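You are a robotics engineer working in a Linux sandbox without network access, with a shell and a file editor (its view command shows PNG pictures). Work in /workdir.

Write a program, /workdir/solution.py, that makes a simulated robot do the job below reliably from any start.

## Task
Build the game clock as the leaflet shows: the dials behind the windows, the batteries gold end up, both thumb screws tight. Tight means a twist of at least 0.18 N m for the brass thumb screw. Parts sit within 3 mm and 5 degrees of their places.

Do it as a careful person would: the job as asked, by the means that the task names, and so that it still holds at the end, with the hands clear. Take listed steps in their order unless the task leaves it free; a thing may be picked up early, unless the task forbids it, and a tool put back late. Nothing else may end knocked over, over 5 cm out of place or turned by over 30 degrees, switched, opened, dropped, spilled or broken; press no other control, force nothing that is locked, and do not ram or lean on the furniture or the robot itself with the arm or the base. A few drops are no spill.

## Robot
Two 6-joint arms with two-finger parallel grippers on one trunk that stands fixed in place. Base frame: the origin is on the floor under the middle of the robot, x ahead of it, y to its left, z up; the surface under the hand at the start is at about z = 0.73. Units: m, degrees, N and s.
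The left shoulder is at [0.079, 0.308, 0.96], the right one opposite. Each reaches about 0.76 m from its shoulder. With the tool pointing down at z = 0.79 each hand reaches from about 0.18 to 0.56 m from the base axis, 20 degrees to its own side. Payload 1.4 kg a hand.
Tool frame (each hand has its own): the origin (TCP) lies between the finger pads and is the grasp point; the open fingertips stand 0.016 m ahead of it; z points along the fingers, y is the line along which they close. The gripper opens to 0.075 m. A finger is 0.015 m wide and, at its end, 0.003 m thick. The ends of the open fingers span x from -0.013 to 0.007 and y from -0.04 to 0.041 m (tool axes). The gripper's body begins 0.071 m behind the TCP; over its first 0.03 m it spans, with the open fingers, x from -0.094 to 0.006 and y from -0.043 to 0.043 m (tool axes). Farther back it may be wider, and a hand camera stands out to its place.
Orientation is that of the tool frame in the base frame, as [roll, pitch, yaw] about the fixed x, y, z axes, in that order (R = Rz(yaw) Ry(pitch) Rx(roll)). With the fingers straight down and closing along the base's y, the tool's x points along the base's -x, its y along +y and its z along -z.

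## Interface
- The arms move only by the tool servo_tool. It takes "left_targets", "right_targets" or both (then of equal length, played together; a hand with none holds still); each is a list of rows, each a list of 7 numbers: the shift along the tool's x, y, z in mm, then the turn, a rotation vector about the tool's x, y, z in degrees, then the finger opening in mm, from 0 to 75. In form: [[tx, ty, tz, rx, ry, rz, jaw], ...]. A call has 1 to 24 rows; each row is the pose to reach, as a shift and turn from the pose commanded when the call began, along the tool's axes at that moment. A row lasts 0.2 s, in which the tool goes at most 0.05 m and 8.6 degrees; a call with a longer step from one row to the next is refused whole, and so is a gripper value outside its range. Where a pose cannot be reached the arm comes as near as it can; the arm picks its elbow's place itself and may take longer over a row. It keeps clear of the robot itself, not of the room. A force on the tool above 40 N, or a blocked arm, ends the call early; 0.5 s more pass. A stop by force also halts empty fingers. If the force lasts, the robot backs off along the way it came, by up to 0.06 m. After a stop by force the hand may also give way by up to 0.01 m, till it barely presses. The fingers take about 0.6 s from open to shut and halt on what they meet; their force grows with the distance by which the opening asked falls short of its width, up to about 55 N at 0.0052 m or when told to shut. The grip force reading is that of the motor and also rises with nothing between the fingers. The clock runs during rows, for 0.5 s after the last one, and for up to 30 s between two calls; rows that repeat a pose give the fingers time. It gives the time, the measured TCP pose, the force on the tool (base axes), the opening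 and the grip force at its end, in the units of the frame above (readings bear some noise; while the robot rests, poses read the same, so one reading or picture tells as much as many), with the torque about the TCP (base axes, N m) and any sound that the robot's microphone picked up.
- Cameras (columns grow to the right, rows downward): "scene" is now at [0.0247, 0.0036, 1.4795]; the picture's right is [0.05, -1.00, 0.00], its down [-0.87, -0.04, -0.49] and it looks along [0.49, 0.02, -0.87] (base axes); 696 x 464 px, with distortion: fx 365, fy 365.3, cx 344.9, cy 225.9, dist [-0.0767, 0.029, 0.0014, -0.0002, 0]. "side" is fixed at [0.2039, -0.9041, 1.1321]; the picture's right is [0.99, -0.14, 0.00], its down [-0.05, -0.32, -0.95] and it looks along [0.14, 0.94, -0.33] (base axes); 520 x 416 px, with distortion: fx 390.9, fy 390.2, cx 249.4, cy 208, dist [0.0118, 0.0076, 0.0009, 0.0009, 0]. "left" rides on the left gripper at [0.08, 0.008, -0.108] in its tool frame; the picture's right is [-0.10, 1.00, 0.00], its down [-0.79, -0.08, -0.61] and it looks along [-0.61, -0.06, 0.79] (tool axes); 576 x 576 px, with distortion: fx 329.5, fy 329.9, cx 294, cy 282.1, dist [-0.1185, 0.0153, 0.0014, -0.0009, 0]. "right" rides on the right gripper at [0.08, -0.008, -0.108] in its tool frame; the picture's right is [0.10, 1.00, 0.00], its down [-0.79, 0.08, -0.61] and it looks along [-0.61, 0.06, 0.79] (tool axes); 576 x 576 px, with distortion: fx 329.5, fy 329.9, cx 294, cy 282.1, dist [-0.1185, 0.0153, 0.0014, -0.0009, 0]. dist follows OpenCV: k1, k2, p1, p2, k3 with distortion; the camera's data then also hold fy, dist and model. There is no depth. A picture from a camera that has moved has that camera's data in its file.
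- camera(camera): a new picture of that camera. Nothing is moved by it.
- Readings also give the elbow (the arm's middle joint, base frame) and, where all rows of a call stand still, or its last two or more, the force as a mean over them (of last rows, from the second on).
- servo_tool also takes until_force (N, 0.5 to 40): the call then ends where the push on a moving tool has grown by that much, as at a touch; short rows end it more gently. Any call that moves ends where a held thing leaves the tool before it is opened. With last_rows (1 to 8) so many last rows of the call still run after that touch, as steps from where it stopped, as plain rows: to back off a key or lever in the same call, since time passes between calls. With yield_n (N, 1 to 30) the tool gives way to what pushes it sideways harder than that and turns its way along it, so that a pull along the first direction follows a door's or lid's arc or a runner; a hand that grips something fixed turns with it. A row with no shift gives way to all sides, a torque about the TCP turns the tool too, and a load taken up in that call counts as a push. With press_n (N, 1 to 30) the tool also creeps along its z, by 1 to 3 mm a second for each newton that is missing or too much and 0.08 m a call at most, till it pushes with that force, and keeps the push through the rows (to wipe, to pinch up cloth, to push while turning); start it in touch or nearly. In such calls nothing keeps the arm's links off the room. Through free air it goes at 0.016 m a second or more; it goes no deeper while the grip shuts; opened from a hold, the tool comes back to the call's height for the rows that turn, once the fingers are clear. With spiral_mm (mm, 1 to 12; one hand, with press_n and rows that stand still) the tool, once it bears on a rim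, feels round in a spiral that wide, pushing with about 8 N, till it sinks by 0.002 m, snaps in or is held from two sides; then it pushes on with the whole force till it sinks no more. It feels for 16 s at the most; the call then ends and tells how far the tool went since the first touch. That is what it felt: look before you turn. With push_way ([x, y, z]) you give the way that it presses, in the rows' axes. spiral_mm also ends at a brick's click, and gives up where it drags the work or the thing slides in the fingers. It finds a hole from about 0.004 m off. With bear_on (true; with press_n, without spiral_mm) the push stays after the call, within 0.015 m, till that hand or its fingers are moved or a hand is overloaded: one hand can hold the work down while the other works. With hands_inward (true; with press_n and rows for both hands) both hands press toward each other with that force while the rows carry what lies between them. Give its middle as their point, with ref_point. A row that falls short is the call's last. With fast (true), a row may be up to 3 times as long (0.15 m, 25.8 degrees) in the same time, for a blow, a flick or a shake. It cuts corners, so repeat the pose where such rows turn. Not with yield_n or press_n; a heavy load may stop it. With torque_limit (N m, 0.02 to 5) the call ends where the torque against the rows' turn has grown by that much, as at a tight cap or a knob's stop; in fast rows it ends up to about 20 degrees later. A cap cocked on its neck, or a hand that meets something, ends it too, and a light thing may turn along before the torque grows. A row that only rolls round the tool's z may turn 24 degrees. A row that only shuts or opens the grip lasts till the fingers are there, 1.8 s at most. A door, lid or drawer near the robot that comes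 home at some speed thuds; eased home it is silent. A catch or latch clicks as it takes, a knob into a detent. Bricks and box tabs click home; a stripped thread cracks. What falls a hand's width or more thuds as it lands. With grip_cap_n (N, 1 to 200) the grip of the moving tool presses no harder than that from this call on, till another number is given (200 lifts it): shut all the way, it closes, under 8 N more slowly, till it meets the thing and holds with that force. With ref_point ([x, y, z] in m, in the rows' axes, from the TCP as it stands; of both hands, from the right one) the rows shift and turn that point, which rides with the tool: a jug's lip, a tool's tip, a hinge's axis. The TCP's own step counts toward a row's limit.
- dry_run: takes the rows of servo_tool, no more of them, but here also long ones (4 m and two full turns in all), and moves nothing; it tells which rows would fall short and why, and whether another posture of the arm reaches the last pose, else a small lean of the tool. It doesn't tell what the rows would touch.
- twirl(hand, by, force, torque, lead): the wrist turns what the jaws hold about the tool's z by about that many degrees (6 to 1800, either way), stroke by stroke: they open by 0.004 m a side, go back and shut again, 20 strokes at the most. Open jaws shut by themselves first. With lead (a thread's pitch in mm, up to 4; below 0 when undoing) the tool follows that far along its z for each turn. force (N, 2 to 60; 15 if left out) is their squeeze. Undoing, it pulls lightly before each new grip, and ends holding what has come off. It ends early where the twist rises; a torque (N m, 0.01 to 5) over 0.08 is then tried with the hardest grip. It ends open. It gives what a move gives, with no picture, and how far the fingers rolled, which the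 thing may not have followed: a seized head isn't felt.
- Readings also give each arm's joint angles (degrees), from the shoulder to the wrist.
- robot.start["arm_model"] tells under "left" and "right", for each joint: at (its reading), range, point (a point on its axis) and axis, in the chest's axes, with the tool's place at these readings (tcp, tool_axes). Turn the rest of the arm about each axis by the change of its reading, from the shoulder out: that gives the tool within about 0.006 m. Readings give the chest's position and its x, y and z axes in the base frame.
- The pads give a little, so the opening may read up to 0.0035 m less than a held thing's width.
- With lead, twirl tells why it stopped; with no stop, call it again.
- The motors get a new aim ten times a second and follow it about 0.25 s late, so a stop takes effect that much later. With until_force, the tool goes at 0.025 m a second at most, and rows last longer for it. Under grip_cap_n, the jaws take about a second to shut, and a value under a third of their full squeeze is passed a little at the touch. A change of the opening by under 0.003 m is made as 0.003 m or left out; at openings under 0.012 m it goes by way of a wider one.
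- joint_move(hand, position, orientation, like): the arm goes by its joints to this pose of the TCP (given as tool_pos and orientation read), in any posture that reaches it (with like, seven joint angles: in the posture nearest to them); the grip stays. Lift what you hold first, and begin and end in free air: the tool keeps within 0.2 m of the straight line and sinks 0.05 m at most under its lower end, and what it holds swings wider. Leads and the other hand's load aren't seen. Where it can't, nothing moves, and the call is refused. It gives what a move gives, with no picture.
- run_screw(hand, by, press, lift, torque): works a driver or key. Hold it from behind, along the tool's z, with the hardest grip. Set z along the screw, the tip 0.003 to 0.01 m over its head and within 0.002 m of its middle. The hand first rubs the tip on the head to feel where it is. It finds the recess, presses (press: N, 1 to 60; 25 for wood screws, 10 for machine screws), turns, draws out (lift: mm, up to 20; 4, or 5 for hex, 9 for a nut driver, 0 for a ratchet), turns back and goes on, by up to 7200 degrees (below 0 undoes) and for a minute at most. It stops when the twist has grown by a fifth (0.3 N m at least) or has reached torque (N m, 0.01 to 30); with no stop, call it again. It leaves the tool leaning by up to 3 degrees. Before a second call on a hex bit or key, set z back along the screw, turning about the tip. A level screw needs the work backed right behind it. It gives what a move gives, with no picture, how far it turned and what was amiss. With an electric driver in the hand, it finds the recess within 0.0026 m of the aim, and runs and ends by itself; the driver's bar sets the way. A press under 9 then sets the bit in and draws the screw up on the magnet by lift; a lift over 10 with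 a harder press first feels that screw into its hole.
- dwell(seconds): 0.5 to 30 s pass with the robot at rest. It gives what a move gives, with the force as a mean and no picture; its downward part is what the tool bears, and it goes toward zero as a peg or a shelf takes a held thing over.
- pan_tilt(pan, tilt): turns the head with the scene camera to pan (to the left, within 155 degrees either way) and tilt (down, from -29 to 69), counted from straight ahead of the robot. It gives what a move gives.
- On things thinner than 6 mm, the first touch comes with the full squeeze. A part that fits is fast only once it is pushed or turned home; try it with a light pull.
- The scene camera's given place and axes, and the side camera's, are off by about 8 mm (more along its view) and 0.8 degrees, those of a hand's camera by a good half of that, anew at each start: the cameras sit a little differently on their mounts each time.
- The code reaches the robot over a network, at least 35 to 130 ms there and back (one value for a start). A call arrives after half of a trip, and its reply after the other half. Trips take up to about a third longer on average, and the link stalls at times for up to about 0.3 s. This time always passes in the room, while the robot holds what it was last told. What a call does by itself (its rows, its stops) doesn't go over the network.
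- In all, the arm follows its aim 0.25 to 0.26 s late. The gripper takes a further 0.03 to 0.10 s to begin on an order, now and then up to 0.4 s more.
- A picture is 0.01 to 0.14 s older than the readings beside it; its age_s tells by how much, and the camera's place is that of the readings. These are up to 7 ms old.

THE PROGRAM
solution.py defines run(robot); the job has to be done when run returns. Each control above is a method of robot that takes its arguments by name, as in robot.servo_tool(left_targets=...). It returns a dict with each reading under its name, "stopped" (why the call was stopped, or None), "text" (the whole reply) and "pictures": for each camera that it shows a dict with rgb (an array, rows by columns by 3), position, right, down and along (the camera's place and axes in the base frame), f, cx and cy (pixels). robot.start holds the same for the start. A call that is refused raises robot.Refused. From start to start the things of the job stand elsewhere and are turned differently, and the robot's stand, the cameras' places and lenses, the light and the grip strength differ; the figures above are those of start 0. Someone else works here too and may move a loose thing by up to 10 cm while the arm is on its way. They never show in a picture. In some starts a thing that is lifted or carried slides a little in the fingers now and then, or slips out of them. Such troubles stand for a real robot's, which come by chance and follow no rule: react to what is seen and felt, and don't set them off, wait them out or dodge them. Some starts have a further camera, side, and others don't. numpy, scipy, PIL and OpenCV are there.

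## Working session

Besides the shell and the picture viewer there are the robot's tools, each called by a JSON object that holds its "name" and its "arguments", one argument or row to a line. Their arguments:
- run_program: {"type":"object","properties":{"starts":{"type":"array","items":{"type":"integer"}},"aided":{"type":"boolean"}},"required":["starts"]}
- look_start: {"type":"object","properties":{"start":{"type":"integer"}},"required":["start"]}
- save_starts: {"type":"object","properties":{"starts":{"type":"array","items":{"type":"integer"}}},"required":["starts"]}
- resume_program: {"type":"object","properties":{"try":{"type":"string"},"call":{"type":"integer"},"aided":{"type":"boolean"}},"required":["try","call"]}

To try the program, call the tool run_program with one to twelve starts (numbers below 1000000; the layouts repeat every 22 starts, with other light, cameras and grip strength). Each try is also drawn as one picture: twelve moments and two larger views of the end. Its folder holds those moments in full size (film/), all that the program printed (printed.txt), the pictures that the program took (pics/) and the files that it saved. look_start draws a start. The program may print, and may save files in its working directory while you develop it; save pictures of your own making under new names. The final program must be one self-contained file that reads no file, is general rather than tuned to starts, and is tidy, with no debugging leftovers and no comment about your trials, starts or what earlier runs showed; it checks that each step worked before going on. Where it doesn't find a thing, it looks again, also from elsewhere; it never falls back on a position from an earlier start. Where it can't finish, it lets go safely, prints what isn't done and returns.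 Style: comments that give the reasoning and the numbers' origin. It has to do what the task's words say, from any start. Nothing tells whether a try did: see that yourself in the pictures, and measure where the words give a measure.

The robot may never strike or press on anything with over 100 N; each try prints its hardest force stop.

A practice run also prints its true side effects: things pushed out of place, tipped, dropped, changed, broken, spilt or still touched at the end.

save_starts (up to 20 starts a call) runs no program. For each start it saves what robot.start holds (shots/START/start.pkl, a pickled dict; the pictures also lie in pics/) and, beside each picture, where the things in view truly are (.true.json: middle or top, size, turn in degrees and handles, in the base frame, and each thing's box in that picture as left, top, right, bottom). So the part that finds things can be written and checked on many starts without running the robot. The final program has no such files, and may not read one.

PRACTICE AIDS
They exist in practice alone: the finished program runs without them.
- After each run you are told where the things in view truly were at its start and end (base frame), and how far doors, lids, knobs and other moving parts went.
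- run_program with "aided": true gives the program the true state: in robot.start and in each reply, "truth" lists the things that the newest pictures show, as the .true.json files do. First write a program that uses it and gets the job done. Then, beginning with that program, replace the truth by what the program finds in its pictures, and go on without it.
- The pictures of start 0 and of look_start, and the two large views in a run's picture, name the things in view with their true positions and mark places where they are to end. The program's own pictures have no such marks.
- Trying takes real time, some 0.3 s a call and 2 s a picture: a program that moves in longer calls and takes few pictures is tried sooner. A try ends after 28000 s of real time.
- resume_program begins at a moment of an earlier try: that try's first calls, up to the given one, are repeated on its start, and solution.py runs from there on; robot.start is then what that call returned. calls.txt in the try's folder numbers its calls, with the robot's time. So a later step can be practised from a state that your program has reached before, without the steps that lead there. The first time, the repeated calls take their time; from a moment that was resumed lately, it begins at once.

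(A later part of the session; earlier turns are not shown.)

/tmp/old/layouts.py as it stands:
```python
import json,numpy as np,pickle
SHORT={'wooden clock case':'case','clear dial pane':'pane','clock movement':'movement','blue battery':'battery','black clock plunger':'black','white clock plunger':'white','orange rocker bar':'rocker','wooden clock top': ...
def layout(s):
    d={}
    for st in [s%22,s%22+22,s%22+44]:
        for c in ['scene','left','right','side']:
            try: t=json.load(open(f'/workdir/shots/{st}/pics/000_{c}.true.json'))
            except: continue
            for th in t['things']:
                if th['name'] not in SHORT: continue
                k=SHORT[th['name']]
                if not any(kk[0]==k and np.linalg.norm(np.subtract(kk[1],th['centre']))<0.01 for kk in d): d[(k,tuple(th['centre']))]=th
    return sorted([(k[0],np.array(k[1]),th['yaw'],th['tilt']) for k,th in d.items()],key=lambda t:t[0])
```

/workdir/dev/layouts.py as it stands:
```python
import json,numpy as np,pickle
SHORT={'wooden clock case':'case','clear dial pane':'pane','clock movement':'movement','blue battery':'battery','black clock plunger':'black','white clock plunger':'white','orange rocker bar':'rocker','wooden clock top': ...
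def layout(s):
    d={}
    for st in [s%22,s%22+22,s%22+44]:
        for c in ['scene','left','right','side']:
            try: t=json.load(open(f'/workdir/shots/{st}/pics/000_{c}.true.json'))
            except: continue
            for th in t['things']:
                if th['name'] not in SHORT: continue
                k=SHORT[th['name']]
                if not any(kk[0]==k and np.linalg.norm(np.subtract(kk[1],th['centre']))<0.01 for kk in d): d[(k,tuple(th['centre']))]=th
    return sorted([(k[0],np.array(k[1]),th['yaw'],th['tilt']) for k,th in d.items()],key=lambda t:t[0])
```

```bash
cd /workdir; cat src/85_job.py
```

```text
# ------------------------------------------------------------------------------------ job

class Builder:
    """Goes through the leaflet, one move at a time, and picks itself up when one goes wrong."""
    PATIENCE = 12  # moves, good or bad, that one step of the leaflet may take

    def __init__(self, robot):
        self.world = World(robot.start)
        self.hands = [Hand(robot, self.world, arm) for arm in self.world.arms]
        self.scout, self.planner = Scout(self.world, self.hands), Planner(self.world, self.hands)
        self.seats = self.planner.seats
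        self.active = self.hands[0]  # the hand that moved last
        self.site = None  # where the case is to go, and the parts that are in the way there
        self.placed = False  # the case stands where it can be worked on
        self.shoves = 4  # how often a part may still be shoved before its turn
        self.closed = 0  # the number of seats that are shut in, the top's included

    def use(self, hand):
        """Gives the table to one hand."""
        self.active = next(other for other in self.hands if other is not hand)
        self.active.park()
        self.active = hand
        return hand

    def todo(self):
        return [seat for seat in self.seats[self.closed:] if seat.thing is None]

    def loose(self):
        seated = [seat.thing for seat in self.seats]
        return [t for t in self.world.things if t.kind in PINCHES and t.kind != "case" and t not in seated]

    # -- finding things

    def missing(self, seats):
        """The kinds of which fewer have been seen twice than these seats need."""
        kinds = [seat.kind for seat in seats]
        known = [t.kind for t in self.loose() if (t.parent if t.kind == "pane" and not t.root() else t).belief > 1]
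        cases = [self.world.case] if self.world.case else self.world.named("case")
        return {kind for kind in kinds if known.count(kind) < kinds.count(kind)} | \
            (set() if any(case.belief > 1 for case in cases) else {"case"})

    def survey(self):
        """Looks over the table with both hands in turn, until all parts are known and a further
        picture would add less than about 250 square cm."""
        for hand in self.hands:
            hand.grip(0)
            hand.look()
        gains = [np.inf]
        for turns in range(10):
            hand = self.use(self.hands[turns % 2])
            gains += [self.scout.sweep(hand) for _ in range(4)]
            if turns and not self.missing(self.seats) and max(gains[-5], gains[-1]) < 45:
                break

    def nearest_hand(self, point):
        return min(self.hands, key=lambda hand: norm(hand.arm.base[:3, 3] - point)
                   - 0.1 * (hand is self.active) + (hand.held() is not None))

    def inspect(self, thing, **options):
        """Looks at a thing from elsewhere, with the hand that is nearer. Tells if it showed."""
        return self.scout.inspect(self.use(self.nearest_hand(thing.middle())), thing, **options)

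    def seek(self, seats):
        """Looks for what these seats lack: again at all that was seen but once, and over the
        table, beginning where it has been forgotten. Tells whether all is found."""
        world, checked, sweeps = self.world, [], 0
        while (missing := self.missing(seats)) and sweeps < 18:
            world.astray = missing - {"case", "pane"}
            glimpsed = [t for t in world.children(None)
                        if t.belief == 1 and t.kind.removesuffix(" holder") in missing and t not in checked]
            if glimpsed and len(checked) < 8:
                checked.append(glimpsed[0])
                self.inspect(glimpsed[0])
                continue
            # The hands take turns of three pictures. After one turn each, all is looked at anew.
            if sweeps == 6:
                self.scout.covered[:], self.scout.lure = 0, 1.0
            self.scout.sweep(self.use(self.hands[self.hands.index(self.active) - (sweeps % 3 == 0 < sweeps)]))
            sweeps += 1
        world.astray = set()
        return not missing

    def find(self, seats):
        if not self.seek(seats):
            raise Trouble("not found: " + ", ".join(self.missing(seats)))

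    def choose_case(self):
        """Settles which thing is the case, and makes sure which side its windows are on."""
        self.find([])
        case = self.world.named("case")[0]
        for _ in range(4):
            if case.facing < 3 and case in self.world.things:
                self.inspect(case)
        say("facing %.1f" % case.facing)  # DEV
        if case not in self.world.things or case.facing < 1:
            raise Trouble("the case's windows can't be made out")
        self.world.case = case

    # -- moving things

    def carry(self, thing, plan, seat=None):
        """Makes the next move of a plan (cost, Move). Tells whether that reached the goal."""
        cost, move = plan
        if not np.isfinite(cost):
            raise Trouble(f"there is no way to bring the {thing.kind} to its place", thing)
        say(thing.kind, move.hand.arm.name, "cost %.1f" % cost, move.end, "tilt %.0f/%.0f" % tuple(angle_between(np.array([move.start @ move.tool, move.goal @ move.tool])[:, :3, 2], -Z) / DEG), "skew %.0f" % (norm(gap(move.tool, move.approach)[3:]) / DEG), "t", move.hand.reply["time_s"])  # DEV
        self.use(move.hand)
        carry = Carry(self.world, move, thing)
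        if not thing.root():
            try:
                carry.pick()
            except Trouble:
                thing.failures.append(move.start @ move.approach)
                raise
        if seat and move.end is not None:
            try:
                carry.insert(seat)
            except Trouble:
                seat.failures.append(move)
                move.hand.balks += 1
                raise
        else:
            carry.put()
        self.world.excused = []
        return move.end is not None

    def set_down(self, thing):
        """Puts what a hand holds on the table, wherever there is room."""
        anywhere = np.zeros((1, 2, len(self.planner.grips[thing.kind].tool)))
        self.carry(thing, self.planner.plan(thing, thing.pose()[None], anywhere, aside=True))

    def shove(self, thing, gone=()):
        """Pushes a stuck part elsewhere, where it has to be found anew. Tells if there is a way."""
        if not (plan := self.planner.shove(thing, gone)):
            return False
        hand, start, end = plan
        say("shove", thing.kind, hand.arm.name, np.round(thing.middle() / MM), "by", np.round((end - start)[:3, 3] / MM), "tilt %.0f" % (angle_between(start[:3, 2], -Z) / DEG))  # DEV
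        before = thing.middle()
        self.use(hand).grip(0)
        hand.travel(hand.arm.angles(shifted(start, RISE * Z)))
        hand.look()
        if thing not in self.world.things or norm(thing.middle() - before) > 8 * MM:
            raise Trouble(f"the {thing.kind} is not where it was", thing)
        start, end = shifted(np.array([start, end]), thing.middle() - before)
        hand.glide(start, 3 * MM, free=False)
        self.world.forget(thing)
        self.scout.forget(end[:3, 3], 0.12)
        hand.glide(end, 3 * MM, free=False)
        hand.glide(shifted(end, 0.15 * (start - end)[:3, 3] + RISE * Z), free=False)
        hand.look()
        return True

    def choose_site(self):
        """The case mostly stands too far out for the hands to work in it. Parts that are stuck
        for good are freed first, while there is still room round them."""
        self.seek(self.todo())
        gone = [self.world.case] + self.loose()
        for thing in self.loose():
            if self.shoves and thing.belief > 1 and self.planner.stuck(thing, gone):
                self.shoves -= 1
                if self.shove(thing, gone):
                    return
        self.site = self.planner.site(self.world.case, self.todo(), self.loose())
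        self.placed = self.site is None
        say("site", self.site and (np.round(self.site[0][:2, 3], 3), round(np.arctan2(self.site[0][1, 0], self.site[0][0, 0]) / DEG), [t.kind for t in self.site[1]]), np.round(self.planner.dev, 1))  # DEV

    def move_case(self):
        """Makes one move toward that. After trouble, the site is chosen anew."""
        case, planner, (site, blockers) = self.world.case, self.planner, self.site
        self.site = None
        if blockers:
            thing = blockers[0]
            seat = next(seat for seat in self.seats if seat.kind == thing.kind)
            if thing in self.world.things:
                self.carry(thing, planner.plan(thing, *planner.puts(thing, seat, site), [(case.shape, site)], True))
            self.site = site, blockers[1:]
        else:
            self.placed = self.carry(case, planner.plan(case, *planner.picks(case, site)))
            self.site = None if self.placed else (site, [])

    def install(self, seat):
        """Makes one move toward filling a seat."""
        self.find([seat])
        things = [t for t in self.loose() if t.kind == seat.kind]
        things = [t for t in things if t.root()] or things
        for thing in things:
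            if not thing.root() and seat.holds(self.world.case, thing):
                seat.thing = thing
                return self.confirm(seat)
        plans = [self.planner.topple(t) if t.kind == "rocker" and abs(t.pose()[2, 2]) < 0.5 else
                 self.planner.plan(t, *self.planner.puts(t, seat, self.world.case.pose())) for t in things]
        best = np.argmin([plan[0] + 3 * (t.belief < 2) for t, plan in zip(things, plans)])
        if not np.isfinite(plans[best][0]):
            if any(self.planner.stuck(thing) and self.shove(thing) for thing in things):
                return
            for thing in things:
                thing.failures.clear()
            # It may be the case's place that stands in the way.
            self.placed = self.closed > 0
        if self.carry(things[best], plans[best], seat):
            self.confirm(seat)

    def confirm(self, seat):
        """Looks whether a part sits in its seat; if not, it is a loose part again.

        The hand felt it go in, so it takes pictures from two sides to say otherwise; and two
        to outweigh one that does.
        """
        world, thing, against, good = self.world, seat.thing, 0, 0
        world.astray = {thing.kind} if thing.shape in STEMMED else set()
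        for n in range(4):
            seat.fill(world, thing)
            if n:
                self.inspect(thing, distance=0.17)
            else:
                self.active.look()
            say("  seated", thing.seen == world.pictures, thing.hidden, thing.belief, seat.misfit(world.case, thing))  # DEV
            holds = seat.holds(world.case, thing)
            against, good = against + (not holds), good + (holds and thing.seen == world.pictures)
            if good > against or against == 2 or not against and (n > (thing.shape in STEMMED) or thing.hidden):
                break
        if against > good:
            self.unseat(seat)
            raise Trouble(f"the {thing.kind} is not in its seat", thing)
        if thing.parent is None:
            seat.fill(world, thing)
        thing.play, thing.belief, world.astray = None, 4, set()
        if all(other.kind != seat.kind for other in self.todo()):
            world.sought.discard(seat.kind)
            for spare in [t for t in self.loose() if t.kind == seat.kind]:
                world.forget(spare)
        if seat.kind == "top":
            self.close_case(seat)

    def unseat(self, seat):
        self.world.attach(seat.thing, None)
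        self.world.sought.add(seat.kind)
        seat.thing = None

    def close_case(self, seat):
        """From here on the case and its top are one thing, and nothing inside shows."""
        world, case = self.world, self.world.case
        for thing in world.children(case):
            world.forget(thing)
        case.kind, case.shape = "closed case", SHAPES["closed case"]
        world.sought = world.sought - {"case"} | {"closed case"}
        self.closed = self.seats.index(seat) + 1

    def tighten(self, seat):
        hand, tool, poses = self.planner.stroke(seat.thing)
        say("twirl", hand.arm.name, "tilt %.0f" % (angle_between(tool[:3, 2], -Z) / DEG), "stroke", 15 * len(poses) - 15, "t", hand.reply["time_s"])  # DEV
        screw = seat.thing
        if not Twirl(self.world, seat, self.use(hand), tool, poses).run():
            # It has not caught its thread, so it is taken out and set in again.
            seat.fill(self.world, screw)
            self.unseat(seat)
            self.carry(screw, self.planner.plan(screw, *self.planner.puts(screw, seat, self.world.case.pose())), seat)

    # -- when something goes wrong

    def recover(self, suspect):
        """Backs off, and finds out where the suspected thing, or one that fell, is now."""
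        world, hand = self.world, self.active
        world.excused, world.astray = [], set()
        if hand.lost_hold():
            suspect, hand.load = hand.held(), 0
            print(f"The {suspect.kind} was dropped.")
            self.scout.forget(suspect.middle(), 0.25)
            if suspect is world.case:
                world.reset(suspect, pose(suspect.pose()[:3, :3], (*suspect.pose()[:2, 3], TABLE)), spread(10, 3))
                suspect.belief = 1
            else:
                world.forget(suspect)
        if not hand.held() and hand.arm.width > hand.jaw + 2 * MM:
            hand.grip(hand.arm.width + NARROW)
        if hand.arm.tool()[2, 3] < TABLE + 0.2:
            hand.rise(0.07)
        if suspect is not None and not suspect.root():
            self.scout.forget(suspect.middle(), 0.15)
            if suspect.kind == "pane" and suspect in world.things:
                suspect = suspect.parent
            before = suspect.pose()
            for _ in range(2):
                if suspect not in world.things or self.inspect(suspect):
                    if norm(gap(before, suspect.pose())[:3]) < 4 * MM:
                        world.excused = [suspect] + world.children(suspect)
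                    break
            else:
                suspect.belief = min(suspect.belief, 1) - 1
                if suspect.parent is None and suspect is not world.case:
                    world.forget(suspect)

    # -- the whole job

    def next_step(self):
        """The name of the first step that is still to do, and a function that makes one move of it."""
        world = self.world
        if world.case is None:
            return "finding the case", self.choose_case
        todo, held = self.todo(), self.active.held()
        # A part that will not go in may sit otherwise in the fingers than it seems to.
        if held and (not (self.placed and todo and held.kind == todo[0].kind)
                     or self.active.balks > 1 and held.kind != "pane"):
            return f"putting down the {held.kind}", lambda: self.set_down(held)
        if world.case.belief < 2:
            return "finding the case", lambda: self.find([])
        for seat in self.seats[self.closed:]:
            if seat.thing and seat.thing.belief <= 0 and not held and seat.twist < Twirl.NEEDED:
                return f"checking the {seat.kind}", lambda: self.confirm(seat)
        if not self.placed:
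            return ("moving the case", self.move_case) if self.site else ("choosing its place", self.choose_site)
        if todo:
            return f"the {todo[0].kind} (part {self.seats.index(todo[0]) + 1})", lambda: self.install(todo[0])
        for seat in self.seats[-2:]:
            if seat.twist < Twirl.NEEDED:
                return f"tightening screw {self.seats.index(seat) - 8}", lambda: self.tighten(seat)
        return None, None

    def build(self):
        tries = {}
        while (step := self.next_step())[0]:
            name, move = step
            tries[name] = tries.get(name, 0) + 1
            if tries[name] > self.PATIENCE:
                print(f"Giving up on {name}.")
                return
            self.mark(name)  # DEV
            self.attempt(move)

    def attempt(self, move):
        """Makes a move; after trouble it recovers, and from trouble in that as well."""
        for _ in range(3):
            try:
                return move()
            except (Trouble, ValueError, LookupError) as trouble:
                # Numbers that make no sense come from a wrong belief too; a fresh look mends both.
                print(f"Trouble: {trouble}.")
                if not isinstance(trouble, Trouble): __import__("traceback").print_exc(file=__import__("sys").stdout); print("CRASH")  # DEV
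                move = lambda suspect=getattr(trouble, "thing", None): self.recover(suspect)

    def finish(self):
        """Puts down what is held, takes the hands clear and says how things stand."""
        for hand in self.hands:
            if hand.held():
                self.attempt(lambda: self.set_down(hand.held()))
        for hand in sorted(self.hands, key=lambda hand: hand is not self.active):
            self.active = hand
            self.attempt(hand.park)
        undone = [f"the {seat.kind} is not in" for seat in self.todo()]
        undone += ["a screw is not tight" for seat in self.seats[-2:] if seat.thing and seat.twist < Twirl.NEEDED]
        twists = " and ".join(f"{seat.twist:.2f}" for seat in self.seats[-2:])
        print("Not done: " + "; ".join(undone) if undone else f"The clock is built; its screws took over {twists} N m.")

    def mark(self, *a):  # DEV
        pass  # DEV


def run(robot):
    builder = Builder(robot)
    builder.attempt(builder.survey)
    builder.build()
    builder.finish()
```

```bash
cd /workdir; cat src/60_motion.py; cat dev/rig.py dev/runner.py build.py
```

```text
# ----------------------------------------------------------------------------- collisions

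def shut_hand():
    """The hand as spheres (x, y, z, radius) in the tool frame, the fingers as points; and the
    side to which each moves when the hand opens."""
    points = []
    for z in np.array([16, 12, 8, 4, 0, -6, -12, -20, -28, -35, -46, -52, -62]) * MM:
        far, thick = finger(z)
        count = int((FINGER_NEAR - far) / (5 * MM if z > -0.015 else 10 * MM)) + 2
        points.append(grid(np.linspace(far, FINGER_NEAR, count), (-thick, -1e-6, 1e-6, thick), [z], [0]))
    # Body, motor, and the camera on its stalk; each a few mm larger than it is.
    body = grid(np.linspace(-82, -5, 5), np.linspace(-36, 36, 5), [-85], [17])
    rest = [(-44, 0, -110, 37), (-44, 0, -140, 37), (-44, 0, -166, 42), (-85, 0, -100, 17),
            (90, 0, -120, 19), (55, 0, -125, 18), (20, 0, -120, 20)]
    spheres = np.vstack(points + [body * MM, np.array(rest) * MM])
    return spheres[:, :3], spheres[:, 3], np.outer(np.sign(spheres[:, 1]) * (spheres[:, 3] == 0), Y)


HAND, HAND_RADII, HAND_SIDES = shut_hand()


def hand_points(width):
    return HAND + np.multiply.outer(np.divide(width, 2), HAND_SIDES)


def arm_spheres(frames):
    """The motor that stands out from the wrist, then upper arm and forearm, as spheres:
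    centres (..., n, 3) and radii."""
    joints = [F[..., :3, 3] for F in frames]
    share = np.linspace(0, 1, 6)[:, None]
    links = [joints[j][..., None, :] * (1 - share) + joints[j + 1][..., None, :] * share for j in (1, 2)]
    centres = np.concatenate([apply(frames[4], [(0.072, 0, 0)])] + links, -2)
    return centres, np.r_[0.042, np.tile(np.linspace(0.048, 0.056, 6), 2)]


def nearest(points, radii, scene, cap):
    """For each row of spheres (n, m, 3): its least distance from (shape, pose) pairs, up to cap."""
    least = np.full(len(points), cap)
    for shape, T in scene:
        rows, cols = np.nonzero(norm(points - apply(T, shape.middle)) < shape.radius + radii + cap)
        local = apply(inv(T), points[rows, cols])
        near = (np.abs(local - shape.middle) - (shape.high - shape.middle)).max(-1) < radii[cols] + cap
        np.minimum.at(least, rows[near], shape.distance(local[near]) - radii[cols[near]])
    return least


# The slab that the arms stand on and their feet, as far out as dry_run finds the robot's body.
STAND = Shape([box("dark", (-300, 158), (-520, 520), (700, 905))]
              + both(lambda s: [rod("dark", 105, (905, 1000), (60, s * 300))]))


class Hand:
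    """Moves one arm, and knows what is in its way."""
    # Friction holds each joint back by about this much; both ways are learnt as it moves.
    BAND = np.array([0.25, 0.8, 0.55, 0.5, 0.45, 0.35]) * DEG
    STIFFNESS = np.array([80, 80, 80, 30, 10, 10.0])  # N m / rad, from the sag under the case

    def __init__(self, robot, world, arm):
        self.robot, self.world, self.arm = robot, world, arm
        self.other = next(a for a in world.arms if a is not arm)
        self.lag = np.array([-self.BAND, self.BAND])
        self.jaw, self.load, self.home = arm.width, 0.0, arm.q.copy()
        self.span = 0.0  # the opening that was read when it gripped what it holds
        self.balks = 0  # how often that has failed to go into its seat since
        self.reply = robot.start
        self.sync()

    def held(self):
        return next(iter(self.world.children(self.arm)), None)

    def lost_hold(self):
        """The fingers have closed further, to under half: what they held is gone."""
        return self.held() is not None and self.arm.width < self.span / 2

    # -- what is in the way

    def spheres(self, arm, q, width, carried=None):
        frames = arm.frames(q)
        load = apply(carried[1], carried[0].body) if carried else np.zeros((0, 3))
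        centres, radii = arm_spheres(frames)
        points = apply(frames[-1], hand_points(width)), apply(frames[-1], load), centres
        return np.concatenate(points, -2), np.r_[HAND_RADII, np.zeros(len(load)), radii]

    def clearance(self, q, width=None, carried=None, scene=None, cap=0.03, alone=False):
        """The least distance from the surroundings, up to cap, at each of the postures q.

        carried: (shape, pose in the tool) of what the hand holds. scene: (shape, pose) pairs.
        alone: as if the other arm were parked.
        """
        world = self.world
        if scene is None:
            scene = world.obstacles()
        reached, q = room(q) > 0, np.nan_to_num(q)
        points, radii = self.spheres(self.arm, q, self.jaw if width is None else width, carried)
        height = points[..., 2] - TABLE - radii
        aside = np.maximum(world.ground.at(world.ground.free, points) - radii, height - 0.3)
        walls = world.ground.at(world.ground.room, points) - radii
        # The fingertips may come as near to the table as a low part needs them to.
        least = np.minimum(np.min([height + 3 * MM * (radii == 0), aside, walls], (0, 2)),
                           nearest(points, radii, scene, cap))
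        least = np.minimum(least, nearest(points[:, :-12], radii[:-12], [(STAND, np.eye(4))], cap))
        if carried:
            # A load stays above the table, in case it slips out.
            middle = apply(self.arm.tool(q) @ carried[1], carried[0].middle)
            least = np.minimum(least, np.maximum(world.ground.at(world.ground.inside, middle) / 2, 7 * MM))
        if not alone:
            theirs, sizes = self.spheres(self.other, self.other.q, self.other.width)
            # Every fifth point will do, with 15 mm to spare.
            a, b = (np.flatnonzero((r > 0) | (np.arange(len(r)) % 5 == 0)) for r in (radii, sizes))
            apart = norm(points[:, a, None] - theirs[b]) - radii[a, None] - sizes[b] - 0.015
            least = np.minimum(least, apart.min((1, 2)))
        return np.where(reached, least, -1)

    def burden(self):
        thing = self.held()
        return thing and (thing.shape, thing.local)

    # -- moving

    def take(self, reply):
        """Takes in the readings of a reply."""
        for arm in self.world.arms:
            before = arm.q
            arm.read(reply)
            self.world.moved(arm, norm(arm.q - before))
        self.reply = reply
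        self.world.tick(reply["time_s"])
        self.log("read", reply)  # DEV

    def command(self, q):
        """Commands a posture near by outright. Tells whether the robot took that.

        Rows count from the last command, which is never told; and the robot cuts a command
        short without a word where the arm is nearly stretched.
        """
        name, T = self.arm.name, chain(self.arm.base, q)[-1]
        angles = Rotation.from_matrix(T[:3, :3]).as_euler("xyz", degrees=True)
        try:
            self.take(self.robot.joint_move(hand=name, position=T[:3, 3].tolist(), orientation=angles.tolist(),
                                            like=list(self.reply[name + "_joint angles"])))
        except self.robot.Refused:
            say("  refused", __import__("sys").exc_info()[1])  # DEV
            return False
        self.aim = q
        return True

    def sync(self):
        """Commands the posture that is read or, close to the robot's body, one nearer to home."""
        self.push = np.zeros(6)
        if not any(self.command(self.arm.q + share * (self.home - self.arm.q)) for share in (0, 0.05, 0.15, 0.4)):
            raise Trouble(f"the {self.arm.name} arm is stuck")

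    def send(self, aims, **options):
        """Commands these joint angles in turn, a row each, as poses of the tool."""
        rows = [self.aim]
        for aim in aims:
            step = gap(*chain(self.arm.base, np.array([rows[-1], aim]))[-1])
            count = int(max(norm(step[:3]) / 0.04, norm(step[3:]) / (7.5 * DEG))) + 1
            rows += list(np.linspace(rows[-1], aim, count + 1)[1:])
        for first in range(0, len(rows) - 1, 24):
            part = np.array(rows[first:first + 25])
            poses = chain(self.arm.base, part)[-1]
            targets = np.c_[gap(poses[0], poses[1:]) / np.repeat((MM, DEG), 3),
                            np.full(len(part) - 1, min(self.jaw / MM, 75))]
            self.aim = part[-1]
            try:
                self.take(self.robot.servo_tool(**{self.arm.name + "_targets": targets.tolist()}, **options))
                reason = self.reply["stopped"] or "out of reach" * ("out of reach" in self.reply["text"])
            except self.robot.Refused as refusal:
                reason = str(refusal)
            if reason:
                self.sync()
                raise Stopped(f"the {self.arm.name} arm was stopped: {reason}")

    def follow(self, path, free=True, **options):
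        """Takes the motors along a path, aiming ahead by friction's lag and the load's sag.

        Returns how far the joints ended short. In free air the lags are corrected by that.
        """
        path, pushes, last = np.array(path), [], self.arm.q
        if room(path).min() < -DEG:
            raise Trouble(f"a move is out of the {self.arm.name} arm's reach")
        for q in path:
            self.push = np.clip(self.push + (q - last) / (0.1 * DEG), -1, 1)
            pushes.append(self.push)
            last = q
        frames = chain(self.arm.base, path)
        sag = levers(frames, frames[-1][:, :3, 3], -Z * self.load) / self.STIFFNESS
        lags = self.lag.mean(0) + np.array(pushes) * np.diff(self.lag, axis=0) / 2
        # The shoulder's friction grows with its load: by half of the usual for each 0.25 m.
        lags[:, 1] *= 0.3 + 0.6 * self.arm.lever(path)[:, 1]
        aims = path - sag + lags
        self.send(list(aims) + [aims[-1]], **options)
        short = path[-1] - self.arm.q
        self.arm.side = np.where(np.abs(self.push) > 0.99, self.push, self.arm.side)
        if free:
            self.learn(short)
        self.log("follow", path[-1], self.aim, self.push, self.arm.q, self.load, free)  # DEV
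        return short

    def learn(self, short, gain=0.35):
        self.lag += gain * np.clip(short, -DEG, DEG) * (np.outer((-1, 1), self.push) > 0.99)

    def grip(self, width):
        """Opens or shuts the fingers; the arm keeps its aim."""
        if abs(width - self.jaw) > 0.5 * MM:
            self.jaw = width
            self.send([self.aim] * 2)

    def straight(self, start, end, step=4 * MM):
        """Motor angles along a straight line of the tool, between two true poses."""
        way = gap(start, end)
        count = int(max(norm(way[:3]) / step, norm(way[3:]) / (step * 5))) + 1
        return self.arm.angles(start @ nudge(np.outer(np.arange(1, count + 1) / count, way)), self.arm.side)

    def glide(self, end, step=6 * MM, free=True):
        """Moves the tool straight to a true pose."""
        return self.follow(self.straight(self.arm.tool(), end, step), free)

    def raised(self, q, lift):
        """A posture with the hand about so much higher: straight up if possible, else by
        leaning the upper arm back, which always is."""
        T = self.arm.tool(q)
        inward = unit((self.arm.base[:3, 3] - T[:3, 3]) * (1, 1, 0))
        for slant in (0, 0.5, 1):
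            higher = self.arm.angles(shifted(T, lift * (Z + slant * inward)))
            if room(higher) > 2 * DEG:
                return higher
        return q - np.eye(6)[1] * lift / norm((T[:3, 3] - self.arm.base[:3, 3])[:2])

    def route(self, start, goal, carried):
        """Corner postures of a free way between two postures, or None.

        If it can, the way keeps 25 mm clear, except near its ends, where it may begin as tight
        as the ends themselves; and it passes above the tallest part (0.11 m), since someone
        may have moved one.
        """
        ends = self.clearance(np.array([start, goal]), carried=carried)
        tips = self.arm.tool(np.array([start, goal]))[:, :3, 3]
        known = {}

        def clear(a, b, floor, margin):
            q = np.linspace(a, b, int(np.abs(b - a).max() / (2.5 * DEG)) + 3)
            away = self.arm.tool(q)[:, None, :3, 3] - tips
            if ((away[..., 2] < 0.8 * norm(away[..., :2]) - 0.02).all(1) & (away[:, 0, 2] + tips[0, 2] < floor)).any():
                return False
            if (key := a.tobytes() + b.tobytes()) not in known:
                known[key] = self.clearance(q, carried=carried)
            need = np.minimum((np.minimum(ends, 0.4 * margin) + 8 * margin * norm(away)).min(1), margin)
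            return (known[key] > need - 2 * MM).all()

        lifts = (0, 0.04, 0.09, 0.14, 0.2)
        ups, downs = ([self.raised(q, lift) if lift else q for lift in lifts] for q in (start, goal))
        for rule in ((TABLE + 0.13, 0.025), (TABLE + 0.13, 0.012), (0, 0.012), (0, 0.006)):
            for i, j in sorted(np.ndindex(5, 5), key=lambda ij: sum(ij) + 0.1 * max(ij)):
                corners = [start, ups[i], downs[j], goal]
                if all(clear(*corners[k:k + 2], *rule) for k in (1, 0, 2)):
                    return corners[1 + (i == 0):3] + [goal] * (j > 0)
        return None

    def travel(self, goal):
        """Goes to a posture by a free way, easing into each corner."""
        if room(goal) < 0:
            raise Trouble(f"a place is out of the {self.arm.name} arm's reach")
        corners = self.route(self.arm.q, goal, self.burden())
        if corners is None:
            raise Trouble(f"the {self.arm.name} arm finds no free way")
        path = [self.arm.q]
        for corner in corners:
            poses = self.arm.tool(np.linspace(path[-1], corner, 9))
            steps = gap(poses[:-1], poses[1:])
            pace = 0.6 if self.load > 3 else 1
            count = int(max(norm(steps[:, :3]).sum() / 0.03, norm(steps[:, 3:]).sum() / (6 * DEG)) / pace) + 3
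            ease = np.interp(np.arange(1, count + 1), np.arange(count + 1), np.r_[0, np.cumsum(
                np.minimum(np.minimum(np.arange(1, count + 1), np.arange(count, 0, -1)), 3))])
            path += list(path[-1] + np.outer(ease / ease[-1], corner - path[-1]))
        self.follow(path[1:], free=False)
        before = self.arm.tool()  # DEV
        if not self.command(self.aim):
            self.sync()
        if norm(gap(before, self.arm.tool())[:3]) > 2 * MM: say("  anchor", gap(before, self.arm.tool()))  # DEV
        if np.abs(goal - self.arm.q).max() > 4 * DEG:
            self.sync()
            raise Trouble(f"the {self.arm.name} arm did not get where it was sent")

    def rise(self, lift):
        """Backs off upward, as the hand came."""
        self.follow(np.linspace(self.arm.q, self.raised(self.arm.q, lift), int(lift / 0.01) + 2)[1:], free=False)

    def park(self):
        """Takes the arm out of the way: drawn in, high, and as far to its side as there is room.
        With a load it stays out over the table."""
        rests = np.array([(np.sign(self.arm.base[1, 3]) * aside, *bends, 0, 0) for aside in (45, 30, 15, 0)
                          for bends in [(0, 10, -25), (15, -5, -25)] * bool(self.held()) or [(-15, 5, -10)]]) * DEG
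        rest = rests[np.argmax(np.minimum(self.clearance(rests, carried=self.burden(), alone=True), 0.028))]
        if np.abs(self.arm.q - rest).max() > 5 * DEG:
            self.travel(rest)

    def look(self):
        picture = self.robot.camera(camera=self.arm.name)["pictures"][self.arm.name]
        self.log("look", picture)  # DEV
        return self.world.digest(self.arm, picture)

    def log(self, *a):  # DEV
        pass  # DEV
"""development wrapper: logs everything for replay, saves checkpoints for resume_program"""
import sys,pickle,time,cv2,numpy as np,traceback,glob,os
sys.path.insert(0,'/workdir/dev')
import sol
from sol import *
np.set_printoptions(precision=2,suppress=True,linewidth=200)
LOG=open('rec.pkl','wb')
def rec(*a): pickle.dump(a,LOG);LOG.flush()
def hlog(self,what,*a):
    if what=='read': rec('read',{k:v for k,v in a[0].items() if k!='pictures'})
    elif what=='look':
        p=dict(a[0]);p['rgb']=cv2.imencode('.png',p['rgb'])[1];rec('look',self.arm.name,p,[x.side.copy() for x in self.world.arms],pickle.dumps((self.world.arms,self.world.things,self.world.P[:72+6*26,:72+6*26].astype(float),self.world.pictures,self.world.case,self.world.sought)))
    else: rec(what,self.arm.name,*a)
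Hand.log=hlog
class Counted:
    def __init__(s,robot,n=0): s.robot,s.n,s.start,s.Refused=robot,n,robot.start,robot.Refused
    def __getattr__(s,k):
        def f(**kw):
            s.n+=1;return getattr(s.robot,k)(**kw)
        return f
def checkpoint(b,name):
    r=b.hands[0].robot
    for h in b.hands: h.robot=None;h.reply={k:v for k,v in h.reply.items() if k!='pictures'}
    pickle.dump((b,r.n),open('c%d.pkl'%r.n,'wb'));print('== %s | call %d look %d t %.0f cpu %.0f'%(name,r.n,b.world.pictures,b.active.reply['time_s'],time.process_time()))
    for h in b.hands: h.robot=r
Builder.mark=checkpoint
def restore(robot,path):
    b,n=pickle.load(open(path,'rb'));r=Counted(robot,n) if robot else None
    for h in b.hands: h.robot=r
    for t in b.world.things:
        t.shape=SHAPES[t.kind]
        if not hasattr(t,'speed'): t.speed,t.track=np.zeros(3),None
    if not hasattr(b.world,'time'): b.world.time=max(h.reply['time_s'] for h in b.hands)
    if not hasattr(b,'placed'): b.placed=b.world.case is not None and b.site is None
    old=b.seats;b.planner=Planner(b.world,b.hands);b.seats=b.planner.seats
    for s,o in zip(b.seats,old): s.thing,s.twist=o.thing,o.twist
    for h in b.hands: h.balks=getattr(h,'balks',0)
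    b.scout.lure=getattr(b.scout,'lure',1.);b.shoves=getattr(b,'shoves',4);b.world.astray=set();b.world.excused=getattr(b.world,'excused',None) or []
    return b
def begin(robot):
    rec('start',robot.start)
    return Builder(Counted(robot))
def inventory(b):
    for t in b.world.things:
        T=t.pose();print('  ',t.kind,t.belief,np.round(t.middle()*1000),'yaw %.0f tilt %.0f'%(np.arctan2(T[1,0],T[0,0])/DEG,angle_between(T[:3,2],Z)/DEG))
def quiet(f):
    def g(*a):
        out=sys.stdout;sys.stdout=open('log.txt','w',buffering=1)
        try: f(*a)
        except Exception: traceback.print_exc(file=sys.stdout);print('CRASH')
        sys.stdout=out;L=open('log.txt').read().splitlines();T={}
        for l in L:
            if l.startswith(('Trouble','Giving','The ','CRASH')): T[l[:90]]=T.get(l[:90],0)+1
        print(' | '.join('%dx %s'%(n,l.replace('Trouble: ','')) for l,n in T.items())[:600])
    return g
@quiet
def whole(robot):
    b=begin(robot);b.attempt(b.survey);inventory(b);b.build();b.finish();checkpoint(b,'end')
@quiet
def onward(robot,path):
    b=restore(robot,path);b.build();b.finish();checkpoint(b,'end')
@quiet
def some(robot,table):
    """table: (checkpoint, number of moves); the one whose time matches is taken"""
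    def when(p): return max(h.reply['time_s'] for h in pickle.load(open(p,'rb'))[0].hands)
    path,n=min(((f'/workdir/runs/{p}.pkl',n) for p,n in table),key=lambda e:abs(when(e[0])-robot.start['time_s']))
    print(path,when(path),robot.start['time_s']);b=restore(robot,path)
    for _ in range(n):
        name,move=b.next_step()
        if not name: break
        b.mark(name);b.attempt(move)
    checkpoint(b,'end');print('The last:',b.next_step()[0])
import os; os.environ['OMP_NUM_THREADS']='1'; os.environ['OPENBLAS_NUM_THREADS']='1'
import sys; sys.path.insert(0,'/workdir/dev')
from rig import *
def run(robot): whole(robot)
import glob,sys,re
final=len(sys.argv)>1 and sys.argv[1]=='final'
parts=[]
for f in sorted(glob.glob('/workdir/src/*.py')):
    s=open(f).read()
    if final: s=''.join(l for l in s.splitlines(True) if not l.rstrip().endswith('# DEV'))
    parts.append(s.strip('\n')+'\n')
s=re.sub(r'\n{4,}','\n\n\n','\n\n'.join(parts))
if final: open('/workdir/solution.py','w').write(s)
else: open('/workdir/dev/sol.py','w').write(s)
```

```bash
cd /workdir; cat runs/042_start137/log.txt | cut -c1-200 | head -60; ls runs/042_start137 runs/042_start137/film
```

```text
/workdir/runs/039_start137/c328.pkl 565.3 565.4
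== the top (part 7) | call 328 look 85 t 565 cpu 9
top right cost 10.5 None tilt 55/55 skew 0 t 89.5
  look 0 True False [-0.3, -0.3, 0.5, -0.0, -0.0, -0.0]
  look 1 True False [-0.4, -0.4, 0.6, 0.0, -0.0, -0.0]
  look 2 False False [-0.4, -0.4, 0.6, 0.0, -0.0, -0.0]
  miss [-0.6, 0.8, -0.1, -0.1, 0.0, 0.0]
  width 0.0 of 16.2, 40 N
Trouble: the fingers did not close on the top as they should.
== the top (part 7) | call 346 look 89 t 603 cpu 11
Trouble: there is no way to bring the top to its place.
== choosing its place | call 351 look 90 t 614 cpu 12
site None [1046.4 1046.3 1046.3]
== end | call 351 look 90 t 614 cpu 16
The last: the top (part 7)
runs/042_start137:
c328.pkl
c346.pkl
c351.pkl
calls.txt
film
film.png
log.txt
pics
printed.txt
rec.pkl
solution.py

runs/042_start137/film:
00_565s.png
01_565s.png
02_565s.png
03_595s.png
04_595s.png
05_595s.png
06_595s.png
07_595s.png
08_595s.png
09_614s.png
10_614s.png
11_614s.png
```

```bash
cd /workdir/dev; python vw.py 042_start137 1 2 3 raw 2>&1 | tail; ls ../runs/042_start137/pics; cat ../runs/042_start137/printed.txt | head -30
```

```text
     white plunger new2 0 sc -0.11 sup 0.42 ag 0.87 sp 0.29 sh 0.81 st 0.1/0.0 [-3.01  0.43 -4.74  0.1   0.74  0.19]
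look 2
     top old sc 0.57 sup 0.60 ag 0.52 sp 0.00 sh 0.92 st 0.0/0.0 [-0.02 -0.32 -0.1  -0.03  0.12  0.01]
     top old sc 0.57 sup 0.60 ag 0.52 sp 0.00 sh 0.92 st 0.0/0.0 [-0.02 -0.32 -0.1  -0.03  0.12  0.01]
look 3
     top old sc -1.07 sup 0.03 ag -0.55 sp 0.17 sh 1.00 st 0.0/0.0 [-1.18 -0.62 -0.64  0.1   0.04  0.91]
     white plunger old sc -0.38 sup 0.70 ag 0.94 sp 0.60 sh 1.00 st 0.5/0.0 [ 2.12 -1.63  2.1  -0.06 -5.27 -1.62]
     top old sc -1.08 sup 0.03 ag -0.56 sp 0.18 sh 1.00 st 0.0/0.0 [-1.12 -0.57 -0.84  0.12  0.04  0.71]
     white plunger old sc -0.38 sup 0.70 ag 0.94 sp 0.60 sh 1.00 st 0.5/0.0 [ 2.14 -1.63  2.11 -0.05 -5.31 -1.63]
     top new0 0 sc 1.00 sup 1.00 ag 0.95 sp 0.00 sh 0.98 st 0.0/0.0 [-0.65  0.19 -0.78 -0.08 -0.01 -1.4 ]
371_left.json
371_left.png
377_right.json
377_right.png
380_right.json
380_right.png
382_right.json
382_right.png
390_right.json
390_right.png
395_right.json
395_right.png
1x the fingers did not close on the top as they should. | 1x there is no way to bring the top to its place. | 1x The last: the top (part 7)
```

View /workdir/v/a.png

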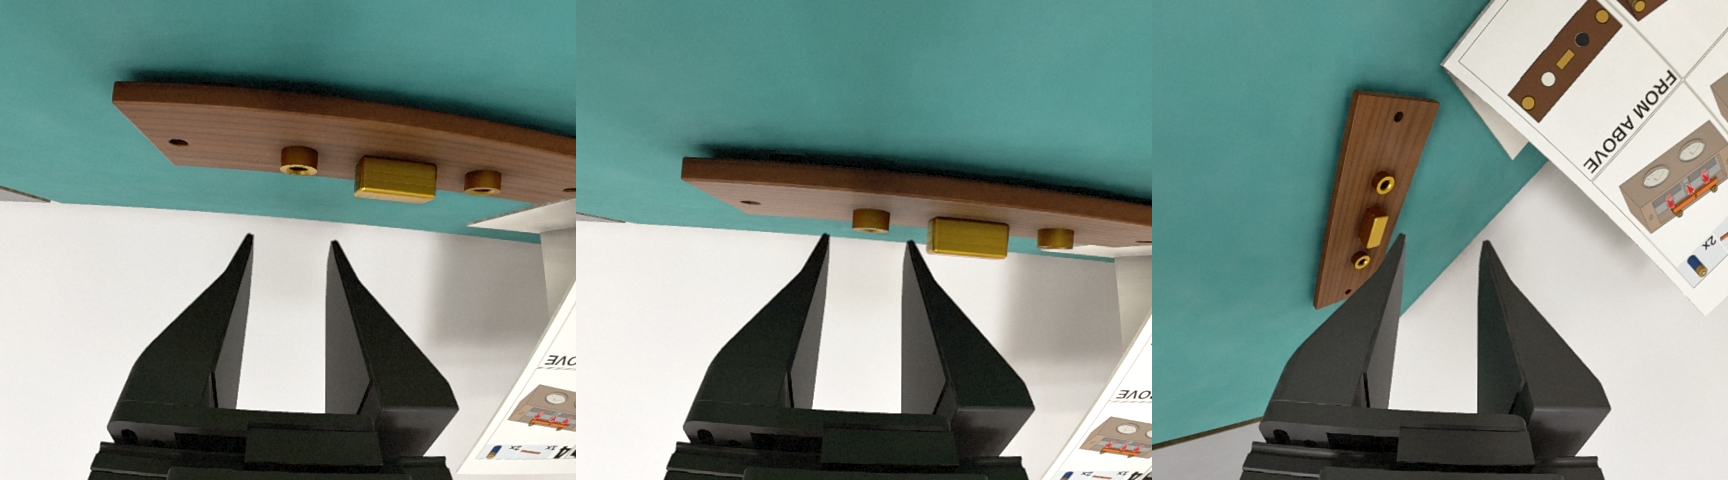

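```bash
cd /workdir; cat src/35_parts.py src/20_kinematics.py; cd dev; python - <<'E'
from layouts import *
for s in (5,19):
    print(s)
    for t in layout(s): print('  ',t)
E
```

```text
# ---------------------------------------------------------------------------------- parts
# Drawings in mm, measured in close pictures. Each part stands upright on z = 0, with x along
# it; windows and dials face -y.

def both(make):
    return make(-1) + make(1)


def plunger(colour):
    """The head's rims are rounded, so its outline shows a little smaller than it is."""
    return [rod(colour, 11.8, (27, 38.5)), rod("stem", 3.6, (0, 27))]


def windows():
    return both(lambda s: [rod("bezel", 30.5, (-37, -36), (s * 43, 48.2), 1),
                           disc("steel", 27.6, -37, (s * 43, 48.2), 1)])


def fittings(level):
    """Handle, bushes and screw holes on the top's face, which lies at this level. The brass
    shows its colour only from above; its sides mirror the wood."""
    return [box("steel", (-16.5, 16.5), (-6.5, 6.5), (level, level + 16.4)),
            box("brass", (-16.5, 16.5), (-6.5, 6.5), (level + 16.4, level + 16.6))] + both(
        lambda s: [rod("steel", 8.1, (level, level + 8.1), (s * 43, 0)),
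                   rod("brass", 8.1, (level + 8.1, level + 8.3), (s * 43, 0)),
                   disc("hole", 4, level + 8.3, (s * 43, 0)), disc("hole", 3.6, level, (s * 95, 0))])


DRAWINGS = {
    "case": [box("wood", (-82, 82), (-36, -30), (2, 104)), box("wood", (-82, 82), (30, 36), (2, 104)),
             box("dark", (-82, 82), (-30, 30), (2.5, 16)), box("dark", (-82, 82), (5.5, 30), (16, 74)),
             box("dark", (-10.4, 10.4), (-26, 5.5), (16, 74)), box("dark", (-6, 6), (-26, 30), (74, 92)),
             rod("steel", 1.7, (92, 102))] + windows()
    + both(lambda s: [box("wood", (s * 82, s * 108), (-36, 36), (2, 104)),
                      box("dark", (s * 75.6, s * 82), (-26, 5.5), (16, 74)),
                      box("dark", (-6, 6), (s * 7, s * 9.3), (92, 96.5)),
                      disc("brass", 5.7, 104, (s * 95, 0)), disc("hole", 2.7, 104.1, (s * 95, 0)),
                      disc("hole", 7.3, 74, (s * 43, 19.3))]),
    "closed case": [box("wood", (-108, 108), (-36, 36), (2, 110.4))] + windows() + fittings(110.4),
    "pane": [box("glass", (-81, 81), (-1.5, 1.5), (0, 86))],
    "movement": [box("dark", (-32, 32), (-14.6, 14.8), (0, 64)),
                 box("white", (-32, 32), (-14.8, -14.6), (0, 64)), box("red", (-6.9, 6.9), (5, 14.8), (64, 76))],
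    "battery": [rod("blue", 6.8, (0, 34.7)), rod("brass", 6.8, (34.7, 48.7)), rod("white", 2.6, (48.7, 50))],
    "rocker": [box("orange", (-55, 55), (-6.1, 6.1), (0, 8)), disc("hole", 2.2, 8), disc("hole", 2.2, 0)],
    "top": [box("wood", (-108, 108), (-36, 36), (6, 12.4))] + fittings(12.4)
    + both(lambda s: [box("wood", (s * 72, s * 80), (-28, 28), (0, 6))]),
    "black plunger": plunger("dark"),
    "white plunger": plunger("white"),
    "screw": [rod("brass", 11.8, (21, 31)), rod("brass", 6.7, (16, 21)), rod("thread", 2.4, (0, 16))],
    "holder": [box("pine", (-80, 80), (-25, 25), (0, 22))],
    "rocker rest": [box("pine", (-50, 50), (-20, 20), (0, 2))]
    + both(lambda s: [box("pine", (s * 36, s * 44), (-20, 20), (2, 12))]),
    "pane holder": [box("pine", (-95, 95), (-25, 25), (0, 20)),
                    box("slot", (-82, 82), (-2, 2), (19.9, 20.1), solid=False)],
}
SHAPES = {kind: Shape(pieces) for kind, pieces in DRAWINGS.items()}
ROUND = ("battery", "black plunger", "white plunger", "screw")
STEMMED = [SHAPES[kind] for kind in ROUND[1:]]  # their first piece is the head, the last the stem
HALF_TURN = pose(about(Z, np.pi))

# The colour by which each kind is first noticed, large and sure kinds before small ones.
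SIGNS = {"wood": ("case", "closed case", "top"), "pine": ("pane holder", "holder", "rocker rest"),
         "red": ("movement",), "orange": ("rocker",), "blue": ("battery",), "brass": ("screw", "battery"),
         "white": ("white plunger",), "dark": ("black plunger",)}

# How things can lie: turned about their x and y by so many degrees. A screw or a plunger on
# its side rests on its head like a wheel, or leans on that and on its tip.
LIES = {"movement": ((0, 0), (90, 0), (-90, 0), (0, 90), (0, -90)),
        "battery": ((0, 0), (90, 0)), "rocker": ((0, 0), (90, 0)),
        "black plunger": ((0, 0), (90, 0), (74, 0), (180, 0)), "white plunger": ((0, 0), (90, 0), (74, 0), (180, 0)),
        "screw": ((66, 0), (90, 0), (180, 0))}


def alike(kind, T):
    """The poses in which a part at T is just the same."""
    if kind in ROUND:
        # Counted from the one whose y is level, the line along which a lying part is gripped.
        level = T @ pose(about(Z, np.arctan2(T[2, 1], T[2, 0]) * (abs(T[2, 2]) < 0.999)))
        return level @ pose(about(Z, np.arange(24) * 15 * DEG))
    if kind == "rocker":
        over = pose(about(X, np.pi), 8 * MM * Z)
        return T @ np.array([np.eye(4), HALF_TURN, over, HALF_TURN @ over])
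    return T @ np.array([np.eye(4), HALF_TURN][:1 + (kind in ("pane", "top"))])


def like(kind, T, wanted):
    """Of the poses that are like T, the one that is turned most nearly as the wanted one."""
    if kind in ROUND:
        return pose(swing(wanted[:3, 2], T[:3, 2]) @ wanted[:3, :3], T[:3, 3])
    poses = alike(kind, T)
    return poses[norm(gap(poses, wanted)[:, 3:]).argmin()]


def end_for_end(shape, T):
    """The pose of a screw or plunger with its head in the same place, and its stem the other way."""
    head = apply(T, shape.centre[0])
    return pose(p=head) @ HALF_TURN @ pose(p=-head) @ T


def level_stem(shape, T):
    return shape in STEMMED and abs(T[2, 2]) < 0.5


def resting(kind, lie):
    """The pose of a part that lies so on z = 0, with its middle over the origin."""
    shape, R = SHAPES[kind], about(Y, lie[1] * DEG) @ about(X, lie[0] * DEG)
    lowest = (shape.body @ R[2]).min() if any(lie) else 0
    return pose(R, -(R @ shape.middle) * (1, 1, 0) - lowest * Z)


RESTING = {kind: [resting(kind, lie) for lie in LIES.get(kind, [(0, 0)])] for kind in SHAPES}

# The least and the most that a blob of such a colour covers (square mm).
SIZES = {"wood": (3000, 90000), "pine": (1200, 50000), "red": (40, 900), "orange": (300, 4000),
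         "blue": (30, 1800), "brass": (120, 1600), "white": (180, 1800), "dark": (180, 1800)}
# ----------------------------------------------------------------------------- kinematics
# The chain of robot.start["arm_model"], restated with zero angles where the upper arm stands
# upright, the forearm level and the fingers point down.

UPPER_ARM, FOREARM, WRIST_DROP = 0.264, np.array([0.245, 0, 0.06]), 0.074
JOINTS = (((0, 0, 0), Z), ((0.02, 0, 0), Y), (UPPER_ARM * Z, Y), (FOREARM, Y),
          (-WRIST_DROP * Z, X), ((0, 0, 0), Z))
FLANGE = pose(np.diag([-1.0, 1, -1]), (-0.044, 0, -0.1663))
LOW = np.array([-148, -88, -88, -178, -88, -118]) * DEG
HIGH = np.array([173, 118, 85, -2, 88, 118]) * DEG


def chain(base, q):
    """The frames of the six joints and of the tool, for joint angles (..., 6)."""
    frames = [base]
    for j, (offset, axis) in enumerate(JOINTS):
        frames.append(frames[-1] @ pose(about(axis, q[..., j]), offset))
    return frames[1:] + [frames[-1] @ FLANGE]


def solve(base, tool):
    """Joint angles (elbow up) for tool poses; NaN where the arm is too short."""
    wrist = inv(base) @ tool @ inv(FLANGE)
    p = wrist[..., :3, 3]
    q1 = np.arctan2(p[..., 1], p[..., 0])
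    R = about(Z, -q1) @ wrist[..., :3, :3]
    pitch = np.arctan2(R[..., 0, 2], R[..., 2, 2])
    out = np.hypot(p[..., 0], p[..., 1]) - JOINTS[1][0][0] + WRIST_DROP * np.sin(pitch)
    up = p[..., 2] + WRIST_DROP * np.cos(pitch)
    fore = norm(FOREARM)
    cosine = (out ** 2 + up ** 2 - UPPER_ARM ** 2 - fore ** 2) / (2 * UPPER_ARM * fore)
    bend = np.arccos(np.where(np.abs(cosine) <= 1, cosine, np.nan))
    q2 = np.arctan2(out, up) - np.arctan2(fore * np.sin(bend), UPPER_ARM + fore * np.cos(bend))
    q3 = bend - np.arctan2(FOREARM[0], FOREARM[2])
    return np.stack([q1, q2, q3, pitch - q2 - q3, -np.arcsin(np.clip(R[..., 1, 2], -1, 1)),
                     np.arctan2(R[..., 1, 0], R[..., 1, 1])], -1)


def jacobian(frames):
    """Motion of the tool per joint, as (velocity of the base origin, spin) in base axes."""
    axes = np.stack([F[..., :3, :3] @ axis for F, (_, axis) in zip(frames, JOINTS)], -2)
    points = np.stack([F[..., :3, 3] for F in frames[:6]], -2)
    return np.swapaxes(np.concatenate([np.cross(points, axes), axes], -1), -1, -2)


def levers(frames, point, force):
    """The torque on each joint of a force that acts at a point."""
    return np.einsum("...ij,...i->...j", jacobian(frames),
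                     np.concatenate([np.broadcast_to(force, point.shape), np.cross(point, force)], -1))


def room(q):
    """How far the joints are from their limits; the elbow's limit is the stretched arm."""
    stretch = q[..., 2] + np.arctan2(FOREARM[0], FOREARM[2])
    least = np.minimum(np.minimum(q - LOW, HIGH - q).min(-1), stretch - 12 * DEG)
    return np.nan_to_num(least, nan=-1.0)
5
   ('battery', array([0.505, 0.269, 0.755]), -180.0, 0)
   ('battery', array([ 0.458, -0.235,  0.755]), 179.0, 0)
   ('black', array([0.56 , 0.307, 0.75 ]), 124.0, 0)
   ('case', array([0.561, 0.127, 0.782]), 104.0, 0)
   ('holder', array([ 0.41 , -0.18 ,  0.741]), -90.0, 0)
   ('holder', array([0.41 , 0.42 , 0.741]), -90.0, 0)
   ('movement', array([0.433, 0.594, 0.768]), -3.0, 0)
   ('movement', array([ 0.503, -0.136,  0.768]), -43.0, 0)
   ('pane', array([0.623, 0.365, 0.778]), -92.0, 1)
   ('rest', array([0.445, 0.12 , 0.736]), -90.0, 0)
   ('rocker', array([0.405, 0.26 , 0.734]), -40.0, 0)
   ('screw', array([0.358, 0.397, 0.739]), -100.0, 66)
   ('screw', array([ 0.365, -0.165,  0.739]), -76.0, 66)
   ('stand', array([0.624, 0.365, 0.74 ]), -92.0, 0)
   ('top', array([ 0.731, -0.146,  0.745]), 91.0, 0)
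   ('white', array([ 0.354, -0.03 ,  0.75 ]), 41.0, 0)
19
   ('battery', array([0.509, 0.197, 0.755]), -87.0, 0)
   ('battery', array([ 0.406, -0.081,  0.755]), 92.0, 0)
   ('black', array([0.734, 0.276, 0.75 ]), -86.0, 0)
   ('case', array([ 0.629, -0.109,  0.782]), 11.0, 0)
   ('holder', array([ 0.233, -0.134,  0.741]), -135.0, 0)
   ('movement', array([0.639, 0.116, 0.768]), 9.0, 0)
   ('movement', array([0.53 , 0.008, 0.768]), -142.0, 0)
   ('pane', array([0.805, 0.131, 0.778]), -116.0, 1)
   ('rest', array([0.47 , 0.053, 0.736]), -135.0, 0)
   ('rocker', array([0.333, 0.002, 0.734]), -104.0, 0)
   ('screw', array([0.444, 0.128, 0.739]), 6.0, 66)
   ('screw', array([ 0.454, -0.042,  0.739]), 129.0, 66)
   ('top', array([ 0.357, -0.33 ,  0.745]), 44.0, 0)
   ('white', array([ 0.507, -0.295,  0.75 ]), 159.0, 0)
```

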